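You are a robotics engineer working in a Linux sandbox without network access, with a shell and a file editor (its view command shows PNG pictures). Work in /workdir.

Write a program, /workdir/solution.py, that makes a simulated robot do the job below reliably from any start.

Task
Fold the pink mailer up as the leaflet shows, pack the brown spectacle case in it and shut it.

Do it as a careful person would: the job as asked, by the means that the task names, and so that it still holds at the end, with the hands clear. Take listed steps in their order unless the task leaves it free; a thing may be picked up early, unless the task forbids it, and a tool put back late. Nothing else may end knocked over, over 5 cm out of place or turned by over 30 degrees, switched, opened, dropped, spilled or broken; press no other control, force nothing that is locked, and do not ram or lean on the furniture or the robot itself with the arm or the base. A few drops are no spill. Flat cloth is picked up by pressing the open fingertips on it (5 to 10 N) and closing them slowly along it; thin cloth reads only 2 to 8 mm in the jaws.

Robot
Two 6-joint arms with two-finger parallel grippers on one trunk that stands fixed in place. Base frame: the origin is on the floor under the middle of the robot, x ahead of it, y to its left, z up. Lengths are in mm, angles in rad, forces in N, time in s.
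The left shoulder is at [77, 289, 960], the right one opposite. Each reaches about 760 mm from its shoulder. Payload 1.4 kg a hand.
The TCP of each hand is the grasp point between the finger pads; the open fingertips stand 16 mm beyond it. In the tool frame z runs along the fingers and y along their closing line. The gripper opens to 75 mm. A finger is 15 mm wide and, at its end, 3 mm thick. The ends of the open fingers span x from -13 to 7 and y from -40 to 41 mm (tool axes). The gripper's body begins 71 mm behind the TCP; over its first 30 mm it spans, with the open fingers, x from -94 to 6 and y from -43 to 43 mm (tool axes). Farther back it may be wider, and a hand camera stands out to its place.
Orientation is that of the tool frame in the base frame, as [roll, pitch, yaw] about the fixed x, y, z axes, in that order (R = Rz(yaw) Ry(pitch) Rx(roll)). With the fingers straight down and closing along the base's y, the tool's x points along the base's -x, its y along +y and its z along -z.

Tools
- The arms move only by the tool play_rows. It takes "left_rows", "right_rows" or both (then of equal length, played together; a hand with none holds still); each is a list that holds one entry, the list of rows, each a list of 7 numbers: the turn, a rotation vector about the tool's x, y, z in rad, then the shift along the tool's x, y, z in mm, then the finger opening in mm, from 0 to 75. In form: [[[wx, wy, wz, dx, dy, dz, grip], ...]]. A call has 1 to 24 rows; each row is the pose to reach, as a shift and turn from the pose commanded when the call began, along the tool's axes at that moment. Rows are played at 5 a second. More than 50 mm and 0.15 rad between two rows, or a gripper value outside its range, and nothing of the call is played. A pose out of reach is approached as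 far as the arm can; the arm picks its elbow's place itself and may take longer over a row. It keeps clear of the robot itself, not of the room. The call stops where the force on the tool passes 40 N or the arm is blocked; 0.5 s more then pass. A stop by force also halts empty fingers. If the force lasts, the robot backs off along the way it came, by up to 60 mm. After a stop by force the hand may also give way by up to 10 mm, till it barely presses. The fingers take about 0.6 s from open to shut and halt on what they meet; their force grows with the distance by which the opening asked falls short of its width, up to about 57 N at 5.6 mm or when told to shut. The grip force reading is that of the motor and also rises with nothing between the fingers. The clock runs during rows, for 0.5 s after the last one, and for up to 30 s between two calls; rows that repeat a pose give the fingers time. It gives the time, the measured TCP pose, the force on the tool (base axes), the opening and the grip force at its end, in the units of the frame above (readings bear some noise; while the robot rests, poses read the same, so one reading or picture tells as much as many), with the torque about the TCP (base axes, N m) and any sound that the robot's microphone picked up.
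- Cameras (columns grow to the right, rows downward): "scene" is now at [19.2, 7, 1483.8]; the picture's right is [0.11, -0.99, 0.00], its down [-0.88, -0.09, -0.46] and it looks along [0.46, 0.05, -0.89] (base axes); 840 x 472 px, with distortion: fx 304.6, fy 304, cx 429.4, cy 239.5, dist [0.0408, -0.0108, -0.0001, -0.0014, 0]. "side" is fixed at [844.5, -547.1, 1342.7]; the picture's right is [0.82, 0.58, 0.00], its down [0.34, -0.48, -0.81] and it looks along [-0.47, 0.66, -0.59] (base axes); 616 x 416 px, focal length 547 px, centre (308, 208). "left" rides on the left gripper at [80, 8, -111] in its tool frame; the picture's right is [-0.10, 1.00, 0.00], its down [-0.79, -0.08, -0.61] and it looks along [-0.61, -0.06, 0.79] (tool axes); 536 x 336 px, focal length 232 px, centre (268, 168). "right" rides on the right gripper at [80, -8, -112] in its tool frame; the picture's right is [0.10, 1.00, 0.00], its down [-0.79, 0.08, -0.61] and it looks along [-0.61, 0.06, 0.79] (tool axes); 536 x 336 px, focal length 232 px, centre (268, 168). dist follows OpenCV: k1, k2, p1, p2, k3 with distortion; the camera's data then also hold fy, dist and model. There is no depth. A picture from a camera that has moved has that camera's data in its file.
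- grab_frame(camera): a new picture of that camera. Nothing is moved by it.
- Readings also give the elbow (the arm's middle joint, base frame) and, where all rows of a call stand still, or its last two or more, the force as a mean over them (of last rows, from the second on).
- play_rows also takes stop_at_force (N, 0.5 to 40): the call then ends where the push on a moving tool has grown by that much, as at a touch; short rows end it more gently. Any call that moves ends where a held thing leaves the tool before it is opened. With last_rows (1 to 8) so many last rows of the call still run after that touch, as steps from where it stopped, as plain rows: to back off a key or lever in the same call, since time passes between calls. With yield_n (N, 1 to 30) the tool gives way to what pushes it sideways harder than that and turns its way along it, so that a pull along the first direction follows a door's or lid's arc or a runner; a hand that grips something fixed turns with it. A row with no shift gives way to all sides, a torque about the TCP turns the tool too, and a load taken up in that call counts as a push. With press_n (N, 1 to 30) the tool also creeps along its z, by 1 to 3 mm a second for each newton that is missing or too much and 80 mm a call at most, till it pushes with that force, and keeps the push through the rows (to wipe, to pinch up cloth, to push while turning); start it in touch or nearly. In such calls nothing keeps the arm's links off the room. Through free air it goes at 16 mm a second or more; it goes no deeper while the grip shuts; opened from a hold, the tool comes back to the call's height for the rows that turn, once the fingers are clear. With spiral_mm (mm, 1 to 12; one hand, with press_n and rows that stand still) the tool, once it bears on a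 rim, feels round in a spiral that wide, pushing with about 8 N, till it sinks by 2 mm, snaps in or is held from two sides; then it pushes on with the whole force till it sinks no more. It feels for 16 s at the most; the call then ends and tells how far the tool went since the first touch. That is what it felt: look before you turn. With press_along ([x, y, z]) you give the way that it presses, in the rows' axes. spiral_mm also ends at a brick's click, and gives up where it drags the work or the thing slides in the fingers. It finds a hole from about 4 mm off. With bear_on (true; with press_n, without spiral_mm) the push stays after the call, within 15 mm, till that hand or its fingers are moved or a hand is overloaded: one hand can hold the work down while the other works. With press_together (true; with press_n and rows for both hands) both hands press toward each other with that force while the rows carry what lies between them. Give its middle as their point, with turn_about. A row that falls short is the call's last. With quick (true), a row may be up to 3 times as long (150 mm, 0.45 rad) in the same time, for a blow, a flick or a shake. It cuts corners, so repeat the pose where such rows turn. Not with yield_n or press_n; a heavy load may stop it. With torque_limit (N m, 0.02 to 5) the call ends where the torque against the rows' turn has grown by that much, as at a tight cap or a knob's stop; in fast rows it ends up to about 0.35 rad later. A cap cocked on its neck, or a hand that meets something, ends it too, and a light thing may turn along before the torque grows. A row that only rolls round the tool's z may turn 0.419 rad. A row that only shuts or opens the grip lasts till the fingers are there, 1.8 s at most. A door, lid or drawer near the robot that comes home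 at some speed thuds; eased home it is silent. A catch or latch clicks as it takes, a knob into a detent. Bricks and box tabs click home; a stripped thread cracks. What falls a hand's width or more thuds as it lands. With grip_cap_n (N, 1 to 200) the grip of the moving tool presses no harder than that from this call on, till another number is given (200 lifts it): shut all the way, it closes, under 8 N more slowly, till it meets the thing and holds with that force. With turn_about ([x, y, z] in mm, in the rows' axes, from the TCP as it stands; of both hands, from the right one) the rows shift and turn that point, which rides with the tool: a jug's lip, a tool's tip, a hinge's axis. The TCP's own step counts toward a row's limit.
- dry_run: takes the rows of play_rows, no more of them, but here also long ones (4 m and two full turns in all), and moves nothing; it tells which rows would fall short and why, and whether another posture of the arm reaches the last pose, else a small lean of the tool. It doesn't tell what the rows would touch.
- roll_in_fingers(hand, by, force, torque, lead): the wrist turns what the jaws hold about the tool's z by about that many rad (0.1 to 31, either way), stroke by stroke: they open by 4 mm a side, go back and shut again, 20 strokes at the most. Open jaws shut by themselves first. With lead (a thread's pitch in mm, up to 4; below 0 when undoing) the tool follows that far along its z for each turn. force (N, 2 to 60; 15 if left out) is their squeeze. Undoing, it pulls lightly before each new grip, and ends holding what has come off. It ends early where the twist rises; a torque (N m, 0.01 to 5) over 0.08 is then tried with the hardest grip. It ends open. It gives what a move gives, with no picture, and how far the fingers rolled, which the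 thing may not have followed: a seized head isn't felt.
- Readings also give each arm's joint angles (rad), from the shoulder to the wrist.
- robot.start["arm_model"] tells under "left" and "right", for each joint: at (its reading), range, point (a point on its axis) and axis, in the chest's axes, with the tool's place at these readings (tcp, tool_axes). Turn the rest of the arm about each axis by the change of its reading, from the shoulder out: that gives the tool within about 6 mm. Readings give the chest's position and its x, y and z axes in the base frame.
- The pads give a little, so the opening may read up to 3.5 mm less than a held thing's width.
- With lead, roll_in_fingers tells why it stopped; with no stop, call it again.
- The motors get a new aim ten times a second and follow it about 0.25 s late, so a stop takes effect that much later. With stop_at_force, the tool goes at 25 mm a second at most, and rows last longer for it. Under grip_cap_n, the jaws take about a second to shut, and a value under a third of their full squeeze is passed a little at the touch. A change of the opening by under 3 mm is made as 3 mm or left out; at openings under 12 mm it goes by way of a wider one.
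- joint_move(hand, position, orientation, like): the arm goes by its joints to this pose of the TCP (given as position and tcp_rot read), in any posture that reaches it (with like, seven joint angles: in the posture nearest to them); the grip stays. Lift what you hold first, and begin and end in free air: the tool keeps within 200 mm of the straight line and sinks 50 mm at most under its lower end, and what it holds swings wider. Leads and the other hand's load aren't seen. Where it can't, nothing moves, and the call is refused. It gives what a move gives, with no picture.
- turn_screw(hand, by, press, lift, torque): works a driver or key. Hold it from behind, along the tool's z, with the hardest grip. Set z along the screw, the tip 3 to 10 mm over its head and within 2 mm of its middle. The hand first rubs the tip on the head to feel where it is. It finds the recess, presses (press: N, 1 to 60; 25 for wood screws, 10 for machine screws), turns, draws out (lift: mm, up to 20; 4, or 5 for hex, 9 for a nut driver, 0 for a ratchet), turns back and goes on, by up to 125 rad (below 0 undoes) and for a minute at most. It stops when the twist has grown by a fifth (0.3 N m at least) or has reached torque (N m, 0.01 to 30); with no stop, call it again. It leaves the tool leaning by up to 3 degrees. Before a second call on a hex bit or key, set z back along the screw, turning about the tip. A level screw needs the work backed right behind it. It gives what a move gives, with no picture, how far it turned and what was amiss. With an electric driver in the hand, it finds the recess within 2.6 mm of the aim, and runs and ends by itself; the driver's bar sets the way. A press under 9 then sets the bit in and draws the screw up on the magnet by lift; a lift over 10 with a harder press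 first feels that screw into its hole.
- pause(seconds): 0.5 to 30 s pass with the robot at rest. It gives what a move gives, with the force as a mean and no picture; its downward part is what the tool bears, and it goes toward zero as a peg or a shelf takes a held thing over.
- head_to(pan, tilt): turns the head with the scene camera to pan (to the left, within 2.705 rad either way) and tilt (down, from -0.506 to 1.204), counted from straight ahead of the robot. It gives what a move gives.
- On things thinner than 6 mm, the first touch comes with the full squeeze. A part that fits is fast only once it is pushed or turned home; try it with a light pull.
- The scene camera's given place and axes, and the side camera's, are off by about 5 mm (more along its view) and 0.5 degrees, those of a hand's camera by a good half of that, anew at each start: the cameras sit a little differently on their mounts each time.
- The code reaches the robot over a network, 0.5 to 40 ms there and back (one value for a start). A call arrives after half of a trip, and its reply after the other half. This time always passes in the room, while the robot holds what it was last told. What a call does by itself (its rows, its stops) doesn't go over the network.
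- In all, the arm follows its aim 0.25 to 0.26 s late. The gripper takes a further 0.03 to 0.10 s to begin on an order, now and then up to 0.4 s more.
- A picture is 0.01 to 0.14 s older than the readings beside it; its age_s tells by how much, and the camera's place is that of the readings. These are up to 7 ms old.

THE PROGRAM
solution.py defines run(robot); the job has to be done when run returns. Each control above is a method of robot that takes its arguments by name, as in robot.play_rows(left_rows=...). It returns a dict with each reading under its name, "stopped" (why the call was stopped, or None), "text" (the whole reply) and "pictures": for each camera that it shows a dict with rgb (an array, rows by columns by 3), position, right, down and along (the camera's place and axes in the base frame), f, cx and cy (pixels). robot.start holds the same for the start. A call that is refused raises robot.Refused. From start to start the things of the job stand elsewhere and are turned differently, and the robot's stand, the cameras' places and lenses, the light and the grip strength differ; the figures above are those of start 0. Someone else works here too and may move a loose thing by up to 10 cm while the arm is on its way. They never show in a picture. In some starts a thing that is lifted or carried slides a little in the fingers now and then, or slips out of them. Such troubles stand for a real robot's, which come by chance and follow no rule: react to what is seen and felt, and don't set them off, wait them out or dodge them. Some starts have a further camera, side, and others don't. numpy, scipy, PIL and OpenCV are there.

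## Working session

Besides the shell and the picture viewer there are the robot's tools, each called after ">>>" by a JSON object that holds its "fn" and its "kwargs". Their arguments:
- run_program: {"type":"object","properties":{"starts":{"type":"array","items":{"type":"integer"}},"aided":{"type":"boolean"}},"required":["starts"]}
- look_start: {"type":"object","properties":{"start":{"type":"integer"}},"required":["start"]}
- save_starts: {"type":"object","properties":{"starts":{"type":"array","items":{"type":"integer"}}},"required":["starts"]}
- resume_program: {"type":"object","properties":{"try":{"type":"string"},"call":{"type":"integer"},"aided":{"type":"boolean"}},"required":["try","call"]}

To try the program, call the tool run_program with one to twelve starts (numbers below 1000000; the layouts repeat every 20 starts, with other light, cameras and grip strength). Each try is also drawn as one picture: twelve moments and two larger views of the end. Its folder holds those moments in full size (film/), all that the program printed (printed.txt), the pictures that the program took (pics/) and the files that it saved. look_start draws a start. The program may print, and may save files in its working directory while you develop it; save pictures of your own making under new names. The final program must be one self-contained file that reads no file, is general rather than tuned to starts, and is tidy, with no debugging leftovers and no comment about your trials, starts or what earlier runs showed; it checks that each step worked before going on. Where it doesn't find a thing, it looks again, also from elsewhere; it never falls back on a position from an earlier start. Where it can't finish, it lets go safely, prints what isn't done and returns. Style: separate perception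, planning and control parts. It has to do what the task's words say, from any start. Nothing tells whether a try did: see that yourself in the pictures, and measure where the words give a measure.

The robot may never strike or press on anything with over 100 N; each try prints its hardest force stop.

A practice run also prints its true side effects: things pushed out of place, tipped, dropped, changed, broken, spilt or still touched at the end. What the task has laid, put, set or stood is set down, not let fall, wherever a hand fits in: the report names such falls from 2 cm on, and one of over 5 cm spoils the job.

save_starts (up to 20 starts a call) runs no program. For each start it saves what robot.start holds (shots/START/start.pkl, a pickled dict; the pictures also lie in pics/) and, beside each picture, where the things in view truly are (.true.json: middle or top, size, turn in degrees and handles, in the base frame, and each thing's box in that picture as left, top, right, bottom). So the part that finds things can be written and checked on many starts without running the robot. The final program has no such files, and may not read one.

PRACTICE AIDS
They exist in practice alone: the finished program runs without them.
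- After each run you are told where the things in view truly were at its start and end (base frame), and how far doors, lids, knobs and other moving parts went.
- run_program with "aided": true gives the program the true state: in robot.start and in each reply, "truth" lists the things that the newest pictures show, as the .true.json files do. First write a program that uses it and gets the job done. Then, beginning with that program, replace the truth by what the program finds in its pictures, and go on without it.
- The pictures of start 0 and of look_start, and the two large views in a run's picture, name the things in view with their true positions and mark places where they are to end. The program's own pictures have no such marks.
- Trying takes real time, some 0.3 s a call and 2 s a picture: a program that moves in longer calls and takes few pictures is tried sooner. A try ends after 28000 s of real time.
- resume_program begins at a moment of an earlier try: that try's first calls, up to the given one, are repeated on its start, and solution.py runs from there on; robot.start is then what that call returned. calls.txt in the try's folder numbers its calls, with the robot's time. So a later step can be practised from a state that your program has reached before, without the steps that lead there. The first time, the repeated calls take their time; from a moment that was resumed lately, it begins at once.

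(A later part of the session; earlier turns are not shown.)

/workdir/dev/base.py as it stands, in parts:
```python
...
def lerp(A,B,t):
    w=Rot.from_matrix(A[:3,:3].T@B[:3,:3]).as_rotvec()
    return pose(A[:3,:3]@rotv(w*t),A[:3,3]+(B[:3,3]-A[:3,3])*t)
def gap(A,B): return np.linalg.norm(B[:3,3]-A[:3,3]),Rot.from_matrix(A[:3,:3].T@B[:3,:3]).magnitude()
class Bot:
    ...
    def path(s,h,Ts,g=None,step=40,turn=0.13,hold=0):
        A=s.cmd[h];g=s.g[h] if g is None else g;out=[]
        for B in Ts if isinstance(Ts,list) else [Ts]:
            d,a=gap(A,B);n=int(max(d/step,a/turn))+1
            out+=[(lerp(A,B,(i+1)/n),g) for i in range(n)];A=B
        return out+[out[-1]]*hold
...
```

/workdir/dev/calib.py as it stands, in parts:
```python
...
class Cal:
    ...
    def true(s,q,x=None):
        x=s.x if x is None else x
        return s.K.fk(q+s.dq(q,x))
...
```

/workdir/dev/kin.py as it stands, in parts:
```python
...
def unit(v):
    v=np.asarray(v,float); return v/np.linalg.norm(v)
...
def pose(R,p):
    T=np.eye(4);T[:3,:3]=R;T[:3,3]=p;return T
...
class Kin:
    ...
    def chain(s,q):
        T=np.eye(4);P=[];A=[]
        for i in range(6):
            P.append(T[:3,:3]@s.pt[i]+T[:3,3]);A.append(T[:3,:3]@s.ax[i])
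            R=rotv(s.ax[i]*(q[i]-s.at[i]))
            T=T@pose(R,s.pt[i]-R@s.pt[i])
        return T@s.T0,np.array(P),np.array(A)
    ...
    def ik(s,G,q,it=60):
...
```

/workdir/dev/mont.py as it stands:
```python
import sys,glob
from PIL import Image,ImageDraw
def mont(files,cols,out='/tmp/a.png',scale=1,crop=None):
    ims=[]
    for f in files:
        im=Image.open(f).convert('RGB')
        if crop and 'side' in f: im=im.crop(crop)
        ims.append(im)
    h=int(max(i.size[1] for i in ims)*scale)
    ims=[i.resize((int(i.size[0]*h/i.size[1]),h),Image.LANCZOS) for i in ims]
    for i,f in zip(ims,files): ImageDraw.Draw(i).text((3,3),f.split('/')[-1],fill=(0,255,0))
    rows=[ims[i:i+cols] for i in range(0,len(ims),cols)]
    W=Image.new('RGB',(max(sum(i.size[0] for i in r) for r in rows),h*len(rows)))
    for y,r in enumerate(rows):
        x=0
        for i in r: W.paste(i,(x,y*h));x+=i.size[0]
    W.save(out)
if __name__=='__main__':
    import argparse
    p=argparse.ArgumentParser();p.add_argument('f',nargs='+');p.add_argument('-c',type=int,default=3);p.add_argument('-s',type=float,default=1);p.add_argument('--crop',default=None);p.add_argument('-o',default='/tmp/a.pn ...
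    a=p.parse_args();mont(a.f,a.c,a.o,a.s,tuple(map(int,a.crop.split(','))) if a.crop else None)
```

>>> {"fn": "run_program", "kwargs": {"starts": [0,1,2]}}

```text
start 0: the program ran to its end; ended at 64 s after 1429 calls; force stops 0; side effects: none; picture: runs/017_start0/film.png
truly, at the start (base frame, mm): pink mailer middle [401.0, 27.0, 741.0], turned -80.0 degrees; brown spectacle case middle [606.0, -123.0, 756.0], turned -175.0 degrees; pink mailer inside top [405.0, 28.0, 743.0], turned -80.0 degrees; pink mailer left front ear middle [301.0, 131.0, 741.0], turned to -0.0 degrees (shut 90.0, open 0.0); pink mailer left outer wall middle [380.0, 149.0, 741.0], turned to -0.0 degrees (shut 90.0, open 0.0); pink mailer front wall middle [321.0, 13.0, 741.0], turned to 0.0 degrees (shut 90.0, open 0.0); pink mailer left wall top middle [375.0, 178.0, 741.0], turned to 0.0 degrees (shut 90.0, open 0.0); pink mailer left inner wall middle [370.0, 206.0, 741.0], turned to 0.0 degrees (shut 90.0, open 0.0); pink mailer right front ear middle [342.0, -105.0, 741.0], turned to -0.0 degrees (shut 90.0, open 0.0); pink mailer left back ear middle [460.0, 159.0, 741.0], turned to 0.0 degrees (shut 90.0, open 0.0); pink mailer right wall top middle [428.0, -123.0, 741.0], turned to 0.0 degrees (shut 90.0, open 0.0); pink mailer right outer wall middle [423.0, -95.0, 741.0], turned to -0.0 degrees (shut 90.0, open 0.0); pink mailer back wall middle [482.0, 41.0, 741.0], turned to -0.0 degrees (shut 90.0, open 0.0); pink mailer right inner wall middle [433.0, -151.0, 741.0], turned to 0.0 degrees (shut 90.0, open 0.0); pink mailer left lid wing middle [544.0, 159.0, 741.0], turned to 0.0 degrees (shut 90.0, open 0.0); pink mailer right back ear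 middle [501.0, -77.0, 741.0], turned to 0.0 degrees (shut 90.0, open 0.0)
truly, at the end (base frame, mm): pink mailer middle [401.0, 27.0, 741.0], turned -80.0 degrees; brown spectacle case middle [606.0, -123.0, 756.0], turned -175.0 degrees; pink mailer inside top [405.0, 28.0, 743.0], turned -80.0 degrees; pink mailer left inner wall middle [370.0, 206.0, 741.0], turned to 0.0 degrees (shut 90.0, open 0.0); pink mailer left wall top middle [375.0, 178.0, 741.0], turned to 0.0 degrees (shut 90.0, open 0.0); pink mailer right inner wall middle [433.0, -151.0, 741.0], turned to 0.0 degrees (shut 90.0, open 0.0); pink mailer left outer wall middle [380.0, 149.0, 741.0], turned to -0.0 degrees (shut 90.0, open 0.0); pink mailer left back ear middle [460.0, 159.0, 741.0], turned to 0.0 degrees (shut 90.0, open 0.0); pink mailer right wall top middle [428.0, -123.0, 741.0], turned to 0.0 degrees (shut 90.0, open 0.0); pink mailer left front ear middle [301.0, 131.0, 741.0], turned to -0.0 degrees (shut 90.0, open 0.0); pink mailer right front ear middle [342.0, -105.0, 741.0], turned to -0.0 degrees (shut 90.0, open 0.0); pink mailer right outer wall middle [423.0, -95.0, 741.0], turned to -0.0 degrees (shut 90.0, open 0.0); pink mailer left lid wing middle [544.0, 159.0, 741.0], turned to 0.0 degrees (shut 90.0, open 0.0); leaflet middle [679.0, 277.0, 873.0], turned -44.0 degrees; pink mailer right back ear middle [501.0, -77.0, 741.0], turned to 0.0 degrees (shut 90.0, open 0.0); pink mailer back wall middle [482.0, 41.0, 741.0], turned to -0.0 degrees (shut 90.0, open 0.0)
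truly, parts that move: pink mailer left front ear turns from 90 (shut) to 0 (open) degrees: -0 at the start, -0 to -0 on the way, -0 at the end; pink mailer left outer wall turns from 90 (shut) to 0 (open) degrees: -0 at the start, -0 to -0 on the way, -0 at the end; pink mailer front wall turns from 90 (shut) to 0 (open) degrees: 0 at the start, 0 to 0 on the way, 0 at the end; pink mailer left wall top turns from 90 (shut) to 0 (open) degrees: 0 at the start, 0 to 0 on the way, 0 at the end; pink mailer left inner wall turns from 90 (shut) to 0 (open) degrees: 0 at the start, 0 to 0 on the way, 0 at the end; pink mailer right front ear turns from 90 (shut) to 0 (open) degrees: -0 at the start, -0 to -0 on the way, -0 at the end; pink mailer left back ear turns from 90 (shut) to 0 (open) degrees: 0 at the start, 0 to 0 on the way, 0 at the end; pink mailer right wall top turns from 90 (shut) to 0 (open) degrees: 0 at the start, 0 to 0 on the way, 0 at the end
1428

start 1: the program ran to its end; ended at 68 s after 1393 calls; force stops 0; side effects: none; picture: runs/017_start1/film.png
truly, at the start (base frame, mm): pink mailer middle [473.0, 84.0, 741.0], turned -68.0 degrees; brown spectacle case middle [722.0, -31.0, 756.0], turned -129.0 degrees; pink mailer inside top [477.0, 85.0, 743.0], turned -68.0 degrees; pink mailer left front ear middle [354.0, 165.0, 741.0], turned to -0.0 degrees (shut 90.0, open 0.0); pink mailer left outer wall middle [428.0, 199.0, 741.0], turned to -0.0 degrees (shut 90.0, open 0.0); pink mailer left wall top middle [417.0, 226.0, 741.0], turned to 0.0 degrees (shut 90.0, open 0.0); pink mailer left inner wall middle [407.0, 252.0, 741.0], turned to 0.0 degrees (shut 90.0, open 0.0); pink mailer front wall middle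 [397.0, 54.0, 741.0], turned to 0.0 degrees (shut 90.0, open 0.0); pink mailer left back ear middle [505.0, 225.0, 741.0], turned to 0.0 degrees (shut 90.0, open 0.0); pink mailer right front ear middle [442.0, -57.0, 741.0], turned to -0.0 degrees (shut 90.0, open 0.0); pink mailer back wall middle [550.0, 114.0, 741.0], turned to -0.0 degrees (shut 90.0, open 0.0); pink mailer left lid wing middle [587.0, 242.0, 741.0], turned to 0.0 degrees (shut 90.0, open 0.0); pink mailer right outer wall middle [519.0, -31.0, 741.0], turned to -0.0 degrees (shut 90.0, open 0.0); pink mailer right wall top middle [529.0, -58.0, 741.0], turned to 0.0 degrees (shut 90.0, open 0.0); pink mailer right inner wall middle [540.0, -85.0, 741.0], turned to 0.0 degrees (shut 90.0, open 0.0); pink mailer lid middle [624.0, 144.0, 741.0], turned to -0.0 degrees (shut 90.0, open 0.0)
truly, at the end (base frame, mm): pink mailer middle [473.0, 84.0, 741.0], turned -68.0 degrees; brown spectacle case middle [722.0, -31.0, 756.0], turned -129.0 degrees; pink mailer inside top [477.0, 85.0, 743.0], turned -68.0 degrees; pink mailer left inner wall middle [407.0, 252.0, 741.0], turned to 0.0 degrees (shut 90.0, open 0.0); pink mailer left wall top middle [417.0, 226.0, 741.0], turned to 0.0 degrees (shut 90.0, open 0.0); pink mailer left outer wall middle [428.0, 199.0, 741.0], turned to -0.0 degrees (shut 90.0, open 0.0); pink mailer left back ear middle [505.0, 225.0, 741.0], turned to 0.0 degrees (shut 90.0, open 0.0); pink mailer left front ear middle [354.0, 165.0, 741.0], turned to -0.0 degrees (shut 90.0, open 0.0); pink mailer left lid wing middle [587.0, 242.0, 741.0], turned to 0.0 degrees (shut 90.0, open 0.0); pink mailer back wall middle [550.0, 114.0, 741.0], turned to -0.0 degrees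 (shut 90.0, open 0.0); pink mailer front wall middle [397.0, 54.0, 741.0], turned to 0.0 degrees (shut 90.0, open 0.0); pink mailer right front ear middle [442.0, -57.0, 741.0], turned to -0.0 degrees (shut 90.0, open 0.0); pink mailer right inner wall middle [540.0, -85.0, 741.0], turned to 0.0 degrees (shut 90.0, open 0.0); leaflet middle [681.0, 413.0, 873.0], turned -51.0 degrees; pink mailer right wall top middle [529.0, -58.0, 741.0], turned to 0.0 degrees (shut 90.0, open 0.0); pink mailer lid middle [624.0, 144.0, 741.0], turned to -0.0 degrees (shut 90.0, open 0.0)
truly, parts that move: pink mailer left front ear turns from 90 (shut) to 0 (open) degrees: -0 at the start, -0 to -0 on the way, -0 at the end; pink mailer left outer wall turns from 90 (shut) to 0 (open) degrees: -0 at the start, -0 to -0 on the way, -0 at the end; pink mailer left wall top turns from 90 (shut) to 0 (open) degrees: 0 at the start, 0 to 0 on the way, 0 at the end; pink mailer left inner wall turns from 90 (shut) to 0 (open) degrees: 0 at the start, 0 to 0 on the way, 0 at the end; pink mailer front wall turns from 90 (shut) to 0 (open) degrees: 0 at the start, 0 to 0 on the way, 0 at the end; pink mailer left back ear turns from 90 (shut) to 0 (open) degrees: 0 at the start, 0 to 0 on the way, 0 at the end; pink mailer right front ear turns from 90 (shut) to 0 (open) degrees: -0 at the start, -0 to -0 on the way, -0 at the end; pink mailer back wall turns from 90 (shut) to 0 (open) degrees: -0 at the start, -0 to -0 on the way, -0 at the end
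1392

start 2: the program ran to its end; ended at 31 s after 1485 calls; force stops 0; side effects: none; picture: runs/017_start2/film.png
truly, at the start (base frame, mm): pink mailer middle [283.0, 103.0, 741.0], turned -9.0 degrees; brown spectacle case middle [575.0, -129.0, 756.0], turned -60.0 degrees; pink mailer inside top [284.0, 107.0, 743.0], turned -9.0 degrees; pink mailer lid middle [308.0, 264.0, 741.0], turned to -0.0 degrees (shut 90.0, open 0.0); pink mailer back wall middle [296.0, 185.0, 741.0], turned to -0.0 degrees (shut 90.0, open 0.0); pink mailer right lid wing middle [412.0, 250.0, 741.0], turned to 0.0 degrees (shut 90.0, open 0.0); pink mailer right back ear middle [414.0, 165.0, 741.0], turned to 0.0 degrees (shut 90.0, open 0.0); pink mailer tuck flap middle [320.0, 340.0, 741.0], turned to -0.0 degrees (shut 90.0, open 0.0); pink mailer left lid wing middle [204.0, 281.0, 741.0], turned to 0.0 degrees (shut 90.0, open 0.0); pink mailer left back ear middle [177.0, 201.0, 741.0], turned to 0.0 degrees (shut 90.0, open 0.0); pink mailer right outer wall middle [406.0, 85.0, 741.0], turned to -0.0 degrees (shut 90.0, open 0.0); pink mailer right wall top middle [434.0, 80.0, 741.0], turned to 0.0 degrees (shut 90.0, open 0.0); pink mailer left outer wall middle [161.0, 122.0, 741.0], turned to -0.0 degrees (shut 90.0, open 0.0); pink mailer right inner wall middle [462.0, 76.0, 741.0], turned to 0.0 degrees (shut 90.0, open 0.0); pink mailer front wall middle [271.0, 22.0, 741.0], turned to 0.0 degrees (shut 90.0, open 0.0); pink mailer left wall top middle [132.0, 126.0, 741.0], turned to 0.0 degrees (shut 90.0, open 0.0)
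truly, at the end (base frame, mm): pink mailer middle [283.0, 103.0, 741.0], turned -9.0 degrees; brown spectacle case middle [575.0, -129.0, 756.0], turned -60.0 degrees; pink mailer inside top [284.0, 107.0, 743.0], turned -9.0 degrees; pink mailer right lid wing middle [412.0, 250.0, 741.0], turned to 0.0 degrees (shut 90.0, open 0.0); pink mailer tuck flap middle [320.0, 340.0, 741.0], turned to -0.0 degrees (shut 90.0, open 0.0); pink mailer lid middle [308.0, 264.0, 741.0], turned to -0.0 degrees (shut 90.0, open 0.0); leaflet middle [582.0, 358.0, 873.0], turned -46.0 degrees; pink mailer right back ear middle [414.0, 165.0, 741.0], turned to 0.0 degrees (shut 90.0, open 0.0); pink mailer back wall middle [296.0, 185.0, 741.0], turned to -0.0 degrees (shut 90.0, open 0.0); pink mailer left lid wing middle [204.0, 281.0, 741.0], turned to 0.0 degrees (shut 90.0, open 0.0); pink mailer right outer wall middle [406.0, 85.0, 741.0], turned to -0.0 degrees (shut 90.0, open 0.0); pink mailer right wall top middle [434.0, 80.0, 741.0], turned to 0.0 degrees (shut 90.0, open 0.0); pink mailer right inner wall middle [462.0, 76.0, 741.0], turned to 0.0 degrees (shut 90.0, open 0.0); pink mailer left back ear middle [177.0, 201.0, 741.0], turned to 0.0 degrees (shut 90.0, open 0.0); pink mailer right front ear middle [389.0, 5.0, 741.0], turned to -0.0 degrees (shut 90.0, open 0.0); pink mailer left outer wall middle [161.0, 122.0, 741.0], turned to -0.0 degrees (shut 90.0, open 0.0)
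truly, parts that move: pink mailer lid turns from 90 (shut) to 0 (open) degrees: -0 at the start, -0 to -0 on the way, -0 at the end; pink mailer back wall turns from 90 (shut) to 0 (open) degrees: -0 at the start, -0 to -0 on the way, -0 at the end; pink mailer right lid wing turns from 90 (shut) to 0 (open) degrees: 0 at the start, 0 to 0 on the way, 0 at the end; pink mailer right back ear turns from 90 (shut) to 0 (open) degrees: 0 at the start, 0 to 0 on the way, 0 at the end; pink mailer tuck flap turns from 90 (shut) to 0 (open) degrees: -0 at the start, -0 to -0 on the way, -0 at the end; pink mailer left lid wing turns from 90 (shut) to 0 (open) degrees: 0 at the start, 0 to 0 on the way, 0 at the end; pink mailer left back ear turns from 90 (shut) to 0 (open) degrees: 0 at the start, 0 to 0 on the way, 0 at the end; pink mailer right outer wall turns from 90 (shut) to 0 (open) degrees: -0 at the start, -0 to -0 on the way, -0 at the end
1484
```

```bash
cd /workdir/dev; cat > gparse.py <<'E'
for f in('kin','base'): exec(open(f'/workdir/dev/{f}.py').read())
import re,collections
S=[];cnt=collections.Counter()
for st in(0,1,2):
    D=pickle.load(open(f'../runs/017_start{st}/guard.pkl','rb'));K={h:Kin(D['start'],h) for h in('left','right')}
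    for Ts,g,m,text in D['out']:
        f={}
        for l in text.split('\n'):
            k=re.match(r'(\w+) hand would fall short: row [\d, ]+\(row (\d+): (.*?); short by ([\d.]+) mm and ([\d.]+)',l)
            if k: f[k[1]]=(int(k[2]),k[3],float(k[4]),float(k[5]))
        if m not in f or any(v[0]<=3 for v in f.values()) or f[m][0]>min(v[0] for v in f.values()):
            cnt['skip' if f else 'free']+=1
            if f: continue
            T={h:Ts[h][-1] for h in Ts};why='free'
        else:
            i,why,d,a=f[m];cnt[why]+=1
            A,B=Ts[m][i-2],Ts[m][i-1];L=gap(A,B)[0]
            if d>L+1 or L>16: cnt['long']+=1;continue
            T={h:Ts[h][-1] for h in Ts};T[m]=lerp(B,A,d/L)
        q={h:K[h].ik(T[h],D['q0'][h]) for h in T}
        if max(v[1] for v in q.values())>1: cnt['ik']+=1;continue
        S.append(dict(why=why,g=g,m=m,q={h:v[0] for h,v in q.items()},ch={h:K[h].chain(q[h][0]) for h in q},d=f[m][2] if f else 0))
print(cnt);pickle.dump(S,open('guardS.pkl','wb'))
print(collections.Counter(s['d'] for s in S).most_common(20))
E
python3 gparse.py
```

```text
Counter({'skip': 2884, "the arm would meet the robot's body": 596, 'the arm would meet the other arm': 584, 'free': 229, 'long': 200, 'joint 3 at its end (1 is at the shoulder)': 6, 'ik': 4, 'the arm is stretched': 2, 'joint 6 at its end (1 is at the shoulder)': 2, "the arm can't take that pose from this posture": 1})
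[(0, 229), (9.0, 93), (4.0, 90), (12.0, 87), (11.0, 85), (7.0, 84), (13.0, 80), (14.0, 79), (8.0, 75), (10.0, 74), (6.0, 67), (5.0, 61), (3.0, 40), (16.0, 36), (15.0, 36)]
```

```bash
cd /workdir/dev; cat > /tmp/g2.py <<'E'
import pickle,re,collections
c=collections.Counter()
D=pickle.load(open('../runs/017_start0/guard.pkl','rb'))
for Ts,g,m,text in D['out']:
    f=re.findall(r'(\w+) hand would fall short: row [\d, ]+\(row (\d+): (.*?); short by ([\d.]+) mm and ([\d.]+)',text)
    c[(len(Ts),)+tuple(('m' if h==m else 'o',min(int(i),4),w[-12:]) for h,i,w,_,_ in f)]+=1
for k in c.most_common(14):print(k)
for o in D['out'][:5]:print(o[2],o[3][:500])
E
python3 /tmp/g2.py
```

```text
((2, ('m', 3, 'he shoulder)')), 319)
((2, ('m', 3, "robot's body")), 243)
((2, ('m', 1, 'he shoulder)')), 189)
((1, ('m', 4, "robot's body")), 183)
((2, ('m', 4, 'he other arm')), 182)
((2,), 88)
((2, ('m', 3, 'this posture')), 66)
((1, ('m', 1, 'this posture')), 48)
((1, ('m', 1, 'he shoulder)')), 41)
((2, ('m', 2, 'he shoulder)')), 11)
((2, ('m', 3, 'is stretched')), 7)
((2, ('m', 4, 'he other arm'), ('o', 1, 'he shoulder)')), 5)
((2, ('m', 4, "robot's body")), 5)
((2, ('o', 1, 'he shoulder)'), ('m', 3, "robot's body")), 5)
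right right hand would fall short: row 3, 4, 5, 6, 7, 8, 9, 10, 11, 12, 13, 14, 15, 16, 17, 18, 24 (row 3: the arm would meet the robot's body; short by 127.0 mm and 0.0 rad; another posture of the arm reaches the last pose)
right right hand would fall short: row 1, 2, 3, 4, 5, 6, 7, 8, 20, 21, 22, 23, 24 (row 1: joint 6 at its end (1 is at the shoulder); short by 7.0 mm and 0.349 rad; another posture of the arm reaches the last pose)
right right hand would fall short: row 18, 19, 20, 21, 22, 23, 24 (row 18: the arm would meet the robot's body; short by 19.0 mm and 0.0 rad; no clear posture reaches the last pose from here)
left left hand would fall short: row 3, 4, 18, 19, 20, 21, 22, 23, 24 (row 3: joint 6 at its end (1 is at the shoulder); short by 49.0 mm and 0.0 rad; another posture of the arm reaches the last pose)
right right hand would fall short: row 21, 22, 23, 24 (row 21: the arm would meet the other arm; short by 12.0 mm and 0.0 rad; another posture of the arm reaches the last pose)
```

```bash
cd /workdir/dev; cat > gfit.py <<'E'
for f in('kin','base'): exec(open(f'/workdir/dev/{f}.py').read())
import re
from scipy.optimize import minimize
def frames(ch,h):
    T,P,A=ch;z=T[:3,2]
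    def fr(o,x,y): x=unit(x);y=unit(y-x*(y@x));return pose(np.c_[x,y,np.cross(x,y)],o)
    return np.array([T,fr(P[5],A[4],np.cross(z,A[4])),fr(P[3],A[4],A[3]),fr(P[3],P[3]-P[2],A[3])])
S=pickle.load(open('guardS.pkl','rb'))
if not os.path.exists('guardS2.pkl'):
  S2=[]
  for st in(0,1,2):
    D=pickle.load(open(f'../runs/017_start{st}/guard.pkl','rb'));K={h:Kin(D['start'],h) for h in('left','right')}
    for Ts,g,m,text in D['out']:
        k=re.findall(r'(\w+) hand would fall short: row ([\d, ]+)\(row (\d+)',text)
        if len(Ts)<2 or len(k)!=1 or k[0][0]!=m or int(k[0][2])>3: continue
        r=[int(x) for x in k[0][1].split(',')];i=25
        while i-1 in r:i-=1
        if i<11 or i-2 in r or i-3 in r: continue
        T={h:Ts[h][-1] for h in Ts}
        if i<25:T[m]=lerp(Ts[m][i-2],Ts[m][i-1],.25)
        q={h:K[h].ik(T[h],D['q0'][h]) for h in T}
        if max(v[1] for v in q.values())>1: continue
        S2.append(dict(why='free' if i==25 else 'x',g=g,m=m,ch={h:K[h].chain(q[h][0]) for h in q}))
  pickle.dump(S2,open('guardS2.pkl','wb'))
S+=pickle.load(open('guardS2.pkl','rb'))
A=[s for s in S if len(s['ch'])==2 and s['why'] in('free','x','the arm would meet the other arm')]
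FL=np.array([frames(s['ch']['left'],'left') for s in A]);FR_=np.array([frames(s['ch']['right'],'right') for s in A])
free=np.array([s['why']=='free' for s in A]);G={h:np.array([s['g'][h] for s in A]) for h in('left','right')}
print(len(A),free.sum())
if __name__=='__main__':
    # link, centre, radius
    I=[(0,0,0,5,12),(0,-10,0,-20,20),(0,-25,0,-45,30),(0,-70,0,-75,25),(0,-20,25,-75,25),(0,-20,-25,-75,25),(0,-65,25,-75,25),(0,-65,-25,-75,25),(0,-44,0,-115,40),(0,80,0,-115,25),(0,40,0,-130,20),(0,-44,0,-160,40),
       (1,0,0,-30,40),(1,40,0,-35,40),(1,70,0,-35,35),(2,0,0,0,45),(2,40,0,40,35),(2,0,30,0,35),(2,0,-30,0,35),(3,-60,0,0,40),(3,-120,0,20,40),(3,-180,0,20,40)]
    lk=np.array([i[0] for i in I]);x0=np.array([i[1:] for i in I],float)
    def model(X,tau):
        C=[np.einsum('nkij,kj->nki',F[:,lk,:3,:3],X[:,:3])+F[:,lk,:3,3] for F in(FL,FR_)]
        V=C[0][:,:,None]-C[1][:,None];L=np.linalg.norm(V,axis=-1);d=L-X[None,:,None,3]-X[None,None,:,3]
        mn=d.min((1,2));w=np.exp(-(d-mn[:,None,None])/tau);w/=w.sum((1,2),keepdims=True)
        return mn,w,V/L[...,None]
    def cost(x,tau):
        X=x.reshape(-1,4);d,w,U=model(X,tau);e=np.where(free,np.minimum(d,0),d)
        c=np.log1p((e/6)**2).sum();de=2*e/36/(1+(e/6)**2);w=w*de[:,None,None]
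        g=np.zeros_like(X);g[:,3]=-w.sum((0,2))-w.sum((0,1))
        g[:,:3]=np.einsum('nki,nkij->kj',(w[...,None]*U).sum(2),FL[:,lk,:3,:3])-np.einsum('nki,nkij->kj',(w[...,None]*U).sum(1),FR_[:,lk,:3,:3])
        return c+(((X-x0)/25)**2).sum(),(g+2*(X-x0)/625).ravel()
    x=x0.ravel().copy();m=v=0
    for it in range(1200):
        c,g=cost(x,max(8*(1-it/900),.5));m=.9*m+.1*g;v=.99*v+.01*g*g;x-=(1.0 if it<800 else .3)*m/(np.sqrt(v/(1-.99**(it+1)))+1e-6)
    X=x.reshape(-1,4);d,w,_=model(X,.5);print(c,np.percentile(d[~free],[1,5,25,50,75,95,99]).round(1),np.percentile(d[free],[1,5,25]).round(1))
    use=(w[~free].sum((0,1))+w[~free].sum((0,2))).round()
    for l,r,u in zip(lk,X.round(),use):print(l,r,u)
    pickle.dump((lk,X),open('spheres.pkl','wb'))
E
time python3 gfit.py
```

```text
2379 878Traceback (most recent call last):
  File "/workdir/dev/gfit.py", line 48, in <module>
    c,g=cost(x,max(8*(1-it/900),.5));m=.9*m+.1*g;v=.99*v+.01*g*g;x-=(1.0 if it<800 else .3)*m/(np.sqrt(v/(1-.99**(it+1)))+1e-6)
        ~~~~^^^^^^^^^^^^^^^^^^^^^^^^
  File "/workdir/dev/gfit.py", line 41, in cost
    X=x.reshape(-1,4);d,w,U=model(X,tau);e=np.where(free,np.minimum(d,0),d)
                            ~~~~~^^^^^^^
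  File "/workdir/dev/gfit.py", line 36, in model
    C=[np.einsum('nkij,kj->nki',F[:,lk,:3,:3],X[:,:3])+F[:,lk,:3,3] for F in(FL,FR_)]
       ~~~~~~~~~~~~~~~~~~~~~~~~~~~~~~~~~~~~~~~~~~~~~~~^~~~~~~~~~~~~
ValueError: operands could not be broadcast together with shapes (2379,22,3) (22,2379,3) 

real	0m4.599s
user	0m4.715s
sys	0m0.064s
```

```bash
cd /workdir/dev; sed -i "s/+F\[:,lk,:3,3\] for/+F[:,lk][...,:3,3] for/" gfit.py; time python3 gfit.py
```

```text
2379 878
772.0298514150377 [-12.9  -7.8  -2.4   0.3   3.4  11.   27.7] [-8.  -3.4  2.3]
0 [ 3.  2. 19.  4.] 246.0
0 [-17.  44. -42.   6.] 51.0
0 [-53.  -7. -92.   7.] 90.0
0 [ -76.  -45. -109.    6.] 107.0
0 [-24.  25. -98.  10.] 96.0
0 [-16. -21. -89.  10.] 66.0
0 [-70.  41. -85.   5.] 89.0
0 [-106.  -14.  -74.    8.] 176.0
0 [ -77.   -3. -115.    7.] 70.0
0 [ 93.  -4. -88.   9.] 217.0
0 [  42.  -43. -100.    6.] 106.0
0 [ -58.  -19. -203.   29.] 17.0
1 [-45.  27. -27.  24.] 381.0
1 [ 44.  27. -27.  25.] 379.0
1 [ 60.  17. -44.  19.] 211.0
2 [-62.  15.  30.  30.] 241.0
2 [ 60. -19. -14.  17.] 66.0
2 [13. 44. 26. 22.] 174.0
2 [ -8. -39.  -4.  14.] 40.0
3 [-26. -20.  11.  36.] 109.0
3 [-103.    1.   25.   38.] 57.0
3 [-206.   10.   31.   56.] 10.0
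real	1m10.915s
user	1m0.656s
sys	0m10.082s
```

```bash
cd /workdir/dev; cat top.py; python3 - <<'E'
import json,glob,numpy as np
for s in range(20):
    th={}
    for f in glob.glob(f'../shots/{s}/pics/*.true.json'):
        for t in json.load(open(f))['things']: th[t['name']]=t
    m=th['pink mailer'];c=th.get('brown spectacle case',{});l=th.get('leaflet',{})
    print(s,m['centre'][:2],m['yaw'],'case',c.get('centre',[0])[:2],c.get('yaw'),'leaf',l.get('centre',[0])[:2],l.get('yaw'),round(np.dot(l.get('centre',[0,0])[:2],[.707,.707])),[k for k in th if not k.startswith(('pink','brown sp','leaflet'))])
E
```

```text
for f in('kin','base','model'): exec(open(f'/workdir/dev/{f}.py').read())
S=.36
ims=[]
for s in range(20):
    st=pickle.load(open(f'../shots/{s}/start.pkl','rb'))
    X,Y=np.meshgrid(np.arange(1000,0,-1/S),np.arange(650,-400,-1/S),indexing='ij')
    P=np.stack([X,Y,X*0+741],-1);o=[]
    for c in('scene','side'):
        p=st['pictures'][c];uv=project(p,tf(inv(campose(p)),P)).astype('f4')
        o.append(cv2.remap(p['rgb'],uv[...,0],uv[...,1],1))
    im=np.where((o[1].sum(-1,keepdims=True)>0)&(o[1][...,:1]>o[0][...,:1]*.7)&(o[1][...,:1]>100),o[1],o[0]).copy()
    for t in range(0,1000,200): cv2.line(im,(0,int((1000-t)*S)),(999,int((1000-t)*S)),(0,0,255),1)
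    for t in range(-400,700,200): cv2.line(im,(int((650-t)*S),0),(int((650-t)*S),999),(0,0,255) if t else (0,255,0),1)
    cv2.putText(im,str(s),(5,25),0,.8,(255,255,0),2);ims.append(im)
cv2.imwrite('/tmp/a.png',np.vstack([np.hstack(ims[i:i+5]) for i in range(0,20,5)])[...,::-1])
0 [401.0, 27.0] -80.0 case [606.0, -123.0] -175.0 leaf [0] None 0 []
1 [473.0, 84.0] -68.0 case [722.0, -31.0] -129.0 leaf [0] None 0 []
2 [283.0, 103.0] -9.0 case [575.0, -129.0] -60.0 leaf [0] None 0 []
3 [282.0, 93.0] -40.0 case [563.0, -41.0] -128.0 leaf [0] None 0 []
4 [247.0, 118.0] -42.0 case [552.0, -35.0] -73.0 leaf [518.0, 439.0] -47.0 677 []
5 [370.0, 111.0] -59.0 case [672.0, -19.0] -26.0 leaf [0] None 0 []
6 [375.0, 155.0] -53.0 case [625.0, 82.0] -34.0 leaf [0] None 0 []
7 [417.0, -6.0] -12.0 case [655.0, -174.0] -77.0 leaf [0] None 0 []
8 [395.0, 85.0] -23.0 case [653.0, 0.0] 94.0 leaf [0] None 0 []
9 [378.0, 250.0] -15.0 case [622.0, -6.0] -87.0 leaf [0] None 0 []
10 [360.0, 81.0] 3.0 case [575.0, -42.0] -98.0 leaf [0] None 0 []
11 [357.0, 98.0] -26.0 case [621.0, -10.0] 158.0 leaf [0] None 0 []
12 [407.0, 110.0] -17.0 case [624.0, -93.0] -149.0 leaf [0] None 0 []
13 [273.0, 143.0] -55.0 case [574.0, -26.0] -160.0 leaf [0] None 0 []
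14 [319.0, 26.0] -57.0 case [522.0, -162.0] 66.0 leaf [0] None 0 []
15 [379.0, 56.0] -73.0 case [670.0, -82.0] 114.0 leaf [0] None 0 []
16 [252.0, 124.0] -47.0 case [535.0, 34.0] -141.0 leaf [576.0, 379.0] -47.0 675 []
17 [371.0, 5.0] -69.0 case [553.0, -136.0] 60.0 leaf [0] None 0 []
18 [421.0, -32.0] -55.0 case [726.0, -75.0] 23.0 leaf [0] None 0 []
19 [254.0, 58.0] -42.0 case [520.0, -126.0] -69.0 leaf [0] None 0 []
```

```bash
cd /workdir/dev; python3 top.py
```

```text
(no output)
```

View /tmp/a.png

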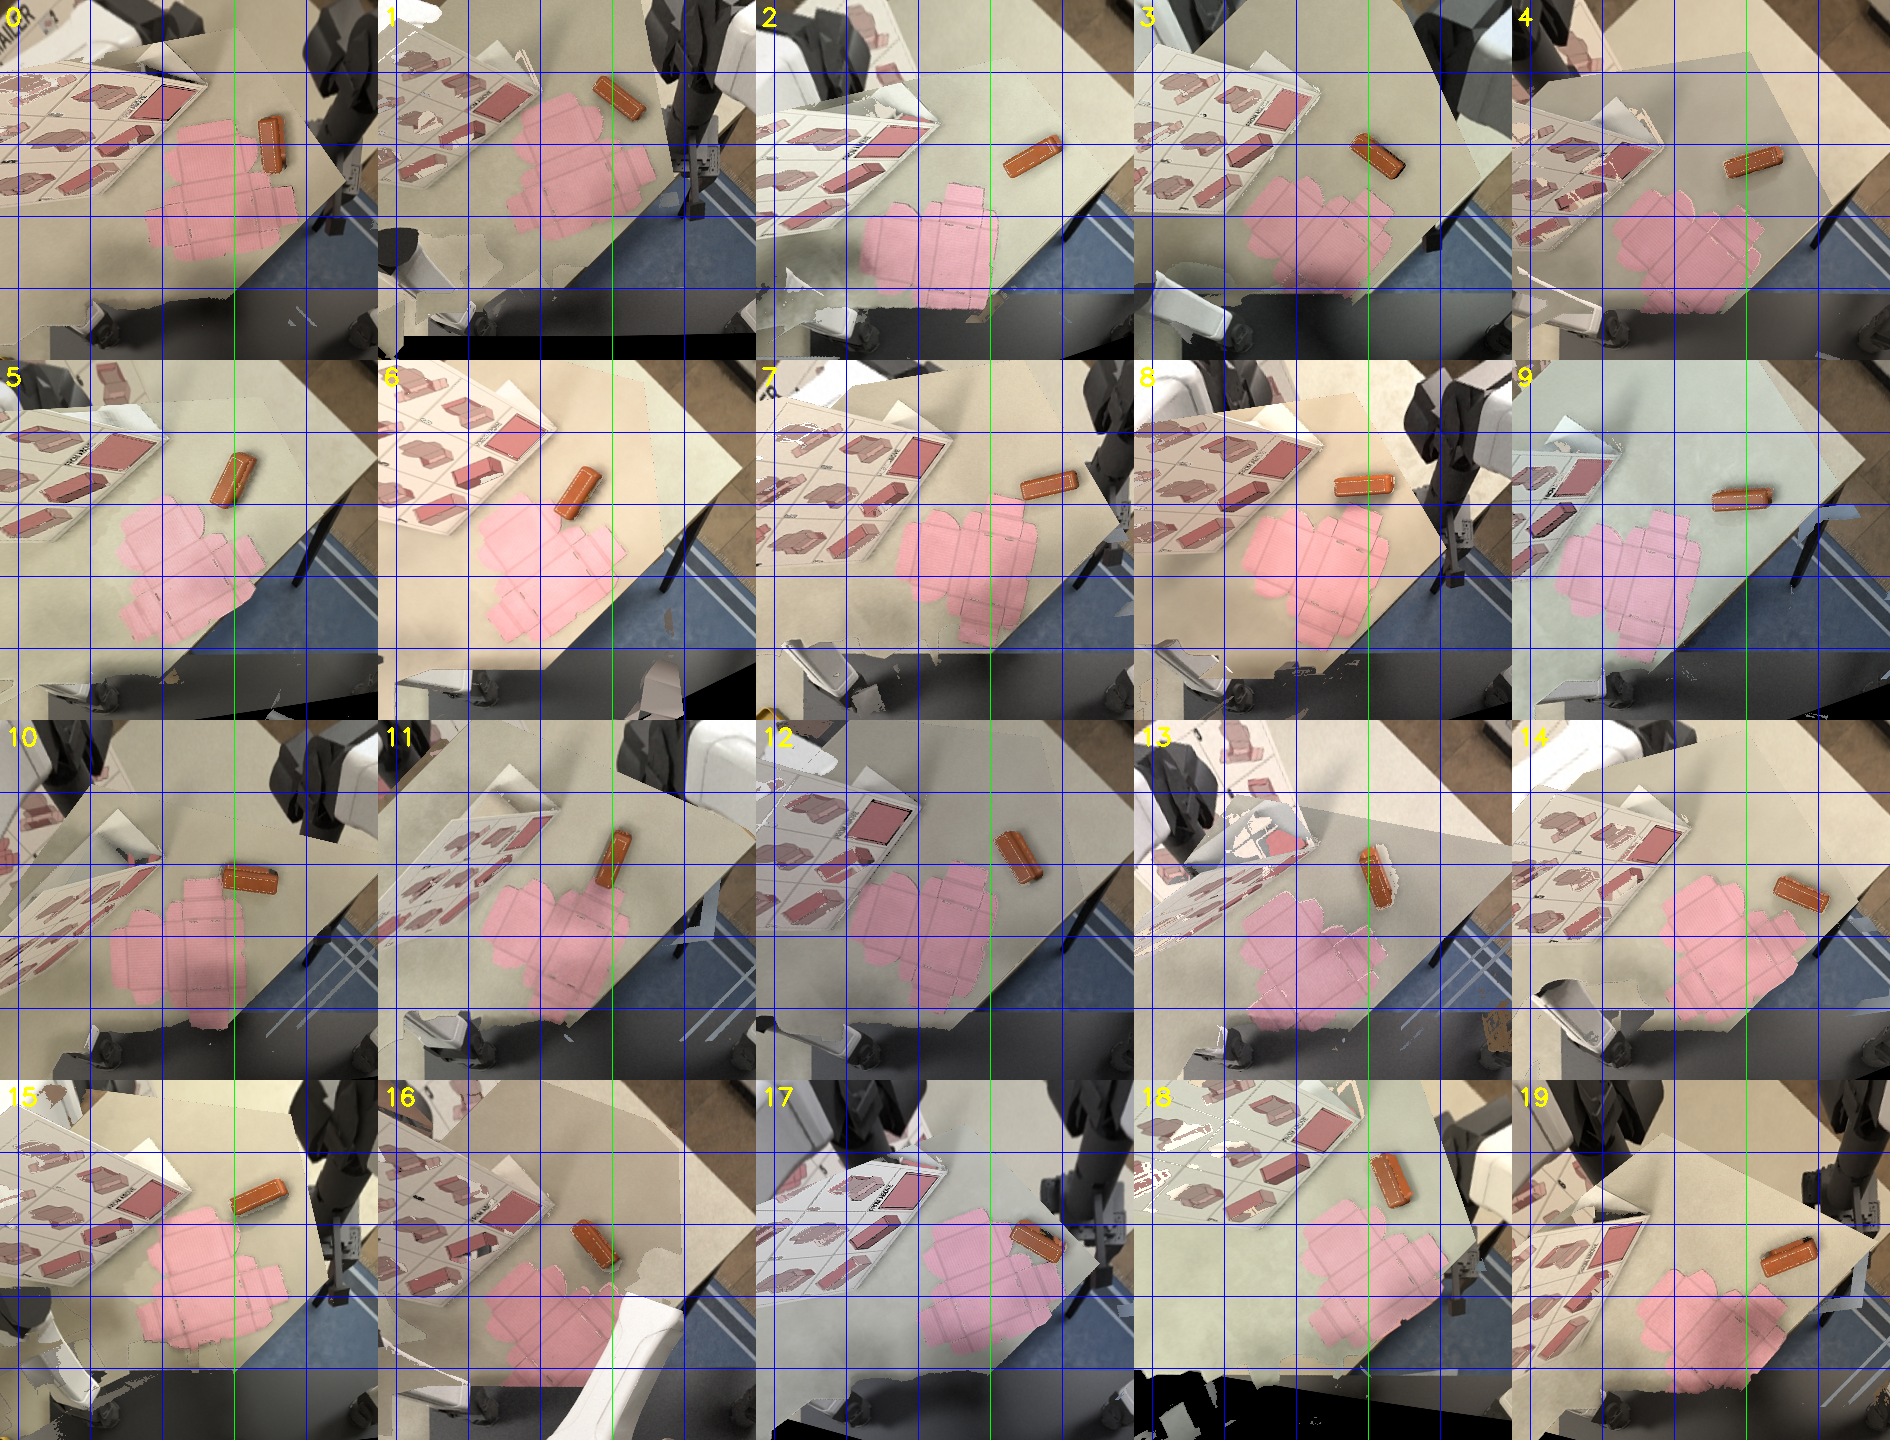

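```bash
cd /workdir/dev; cat > /tmp/beam.py <<'E'
import os;os.chdir('/workdir/dev')
src=open('gfit.py').read().split("if __name__")[0];exec(src)
lk,X=pickle.load(open('spheres.pkl','rb'))
B=[s for s in S if len(s['ch'])==1 and "body" in s['why']]
C=np.array([[ (frames(ch,h)[l]@np.r_[x[:3],1])[:3] for l,x in zip(lk,X)] for s in B for h,ch in s['ch'].items()])
from scipy.optimize import least_squares
def dist(p):
    dx=C[...,0]-p[0];dz=np.maximum(p[1]-C[...,2],C[...,2]-p[2])
    d=np.hypot(np.maximum(dx,0),np.maximum(dz,0))+np.minimum(np.maximum(dx,dz),0)-X[:,3];return d.min(1)
for p0 in([170,850,900],[150,780,920]):
    r=least_squares(dist,p0,loss='cauchy',f_scale=8);print(len(B),r.x.round(),np.percentile(r.fun,[1,5,25,50,75,95,99]).round())
E
python3 /tmp/beam.py; python3 mont.py ../runs/015_start0/pics/*side.png -c 3 -s 1 2>&1 | tail -1; ls ../runs/015_start0/pics
```

```text
2379 878
499 [342. 879. 868.] [-18. -15.  -3.  -0.   3.  11.  14.]
499 [350. 882. 871.] [-18. -15.  -3.  -0.   3.  10.  16.]
000_left.json
000_left.png
000_right.json
000_right.png
000_scene.json
000_scene.png
000_side.json
000_side.png
003_side.json
003_side.png
009_side.json
009_side.png
010_left.json
010_left.png
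014_side.json
014_side.png
018_side.json
018_side.png
019_left.json
019_left.png
022_side.json
022_side.png
025_side.json
025_side.png
029_side.json
029_side.png
033_side.json
033_side.png
037_side.json
037_side.png
041_side.json
041_side.png
```

View /tmp/a.png

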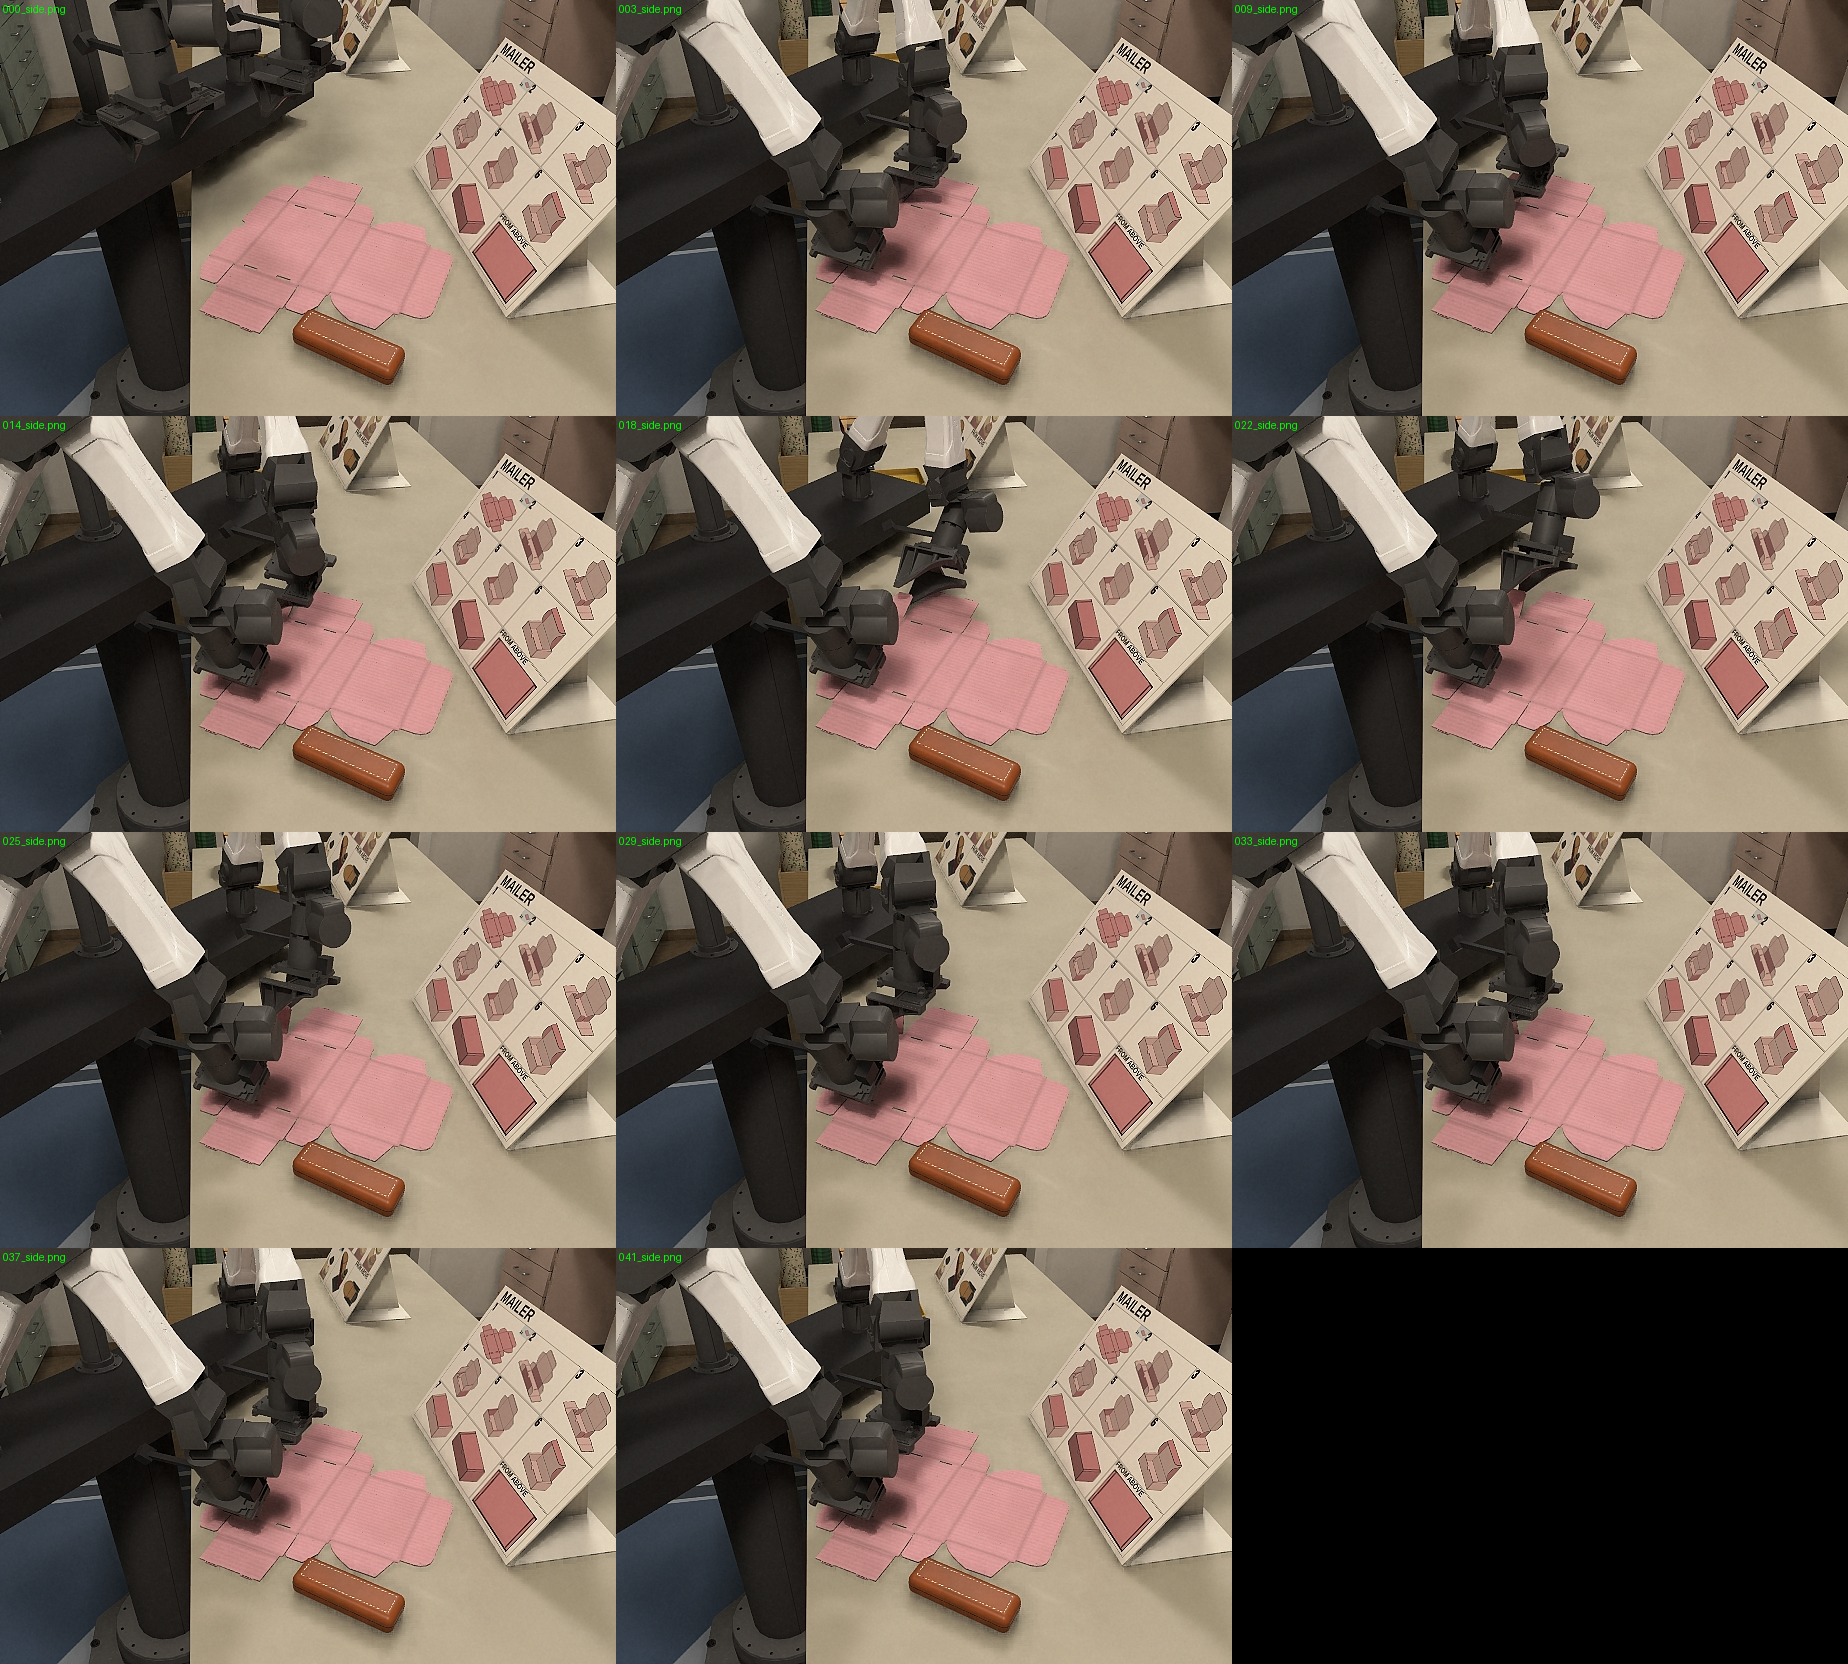

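```bash
cd /workdir/dev; cat > /tmp/beam.py <<'E'
import os;os.chdir('/workdir/dev')
src=open('gfit.py').read().split("if __name__")[0];exec(src)
lk,X=pickle.load(open('spheres.pkl','rb'))
B=[s for s in S if len(s['ch'])==1 and "body" in s['why']]
# hull points per link
import itertools
LK=[];XX=[]
for l in range(4):
    I=[x for k,x in zip(lk,X) if k==l]
    for a,b in itertools.combinations(I,2):
        if l==0 and (a[2]>0 or b[2]>0) and min(a[0],b[0])>60 : continue
        if l==0 and max(a[0],b[0])>80 and max(a[2],b[2])>-50: continue
        for t in np.linspace(0,1,6): LK.append(l);XX.append(a+(b-a)*t)
XX=np.array(XX);LK=np.array(LK)
C=np.array([np.einsum('kij,kj->ki',frames(ch,h)[LK],np.c_[XX[:,:3],np.ones(len(XX))])[:,:3] for s in B for h,ch in s['ch'].items()])
from scipy.optimize import least_squares
def dist(p):
    dx=C[...,0]-p[0];dz=np.maximum(p[1]-C[...,2],C[...,2]-p[2])
    d=np.hypot(np.maximum(dx,0),np.maximum(dz,0))+np.minimum(np.maximum(dx,dz),0)-XX[:,3];return d.min(1)
for p0 in([150,800,855],[150,780,920]):
    r=least_squares(dist,p0,loss='cauchy',f_scale=8,bounds=([100,700,845],[220,840,950]));print(len(B),r.x.round(),np.percentile(r.fun,[1,5,25,50,75,95,99]).round())
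T=np.array([ch[0][:3,3] for s in B for ch in s['ch'].values()]);print(np.percentile(T[:,0],[0,5,25,50,75,95,100]).round())
E
python3 /tmp/beam.py
```

```text
2379 878
499 [190. 840. 845.] [-26. -18.  -8.  -4.   1.  11.  22.]
499 [190. 840. 845.] [-26. -18.  -8.  -4.   1.  11.  22.]
[173. 195. 225. 263. 292. 320. 354.]
```

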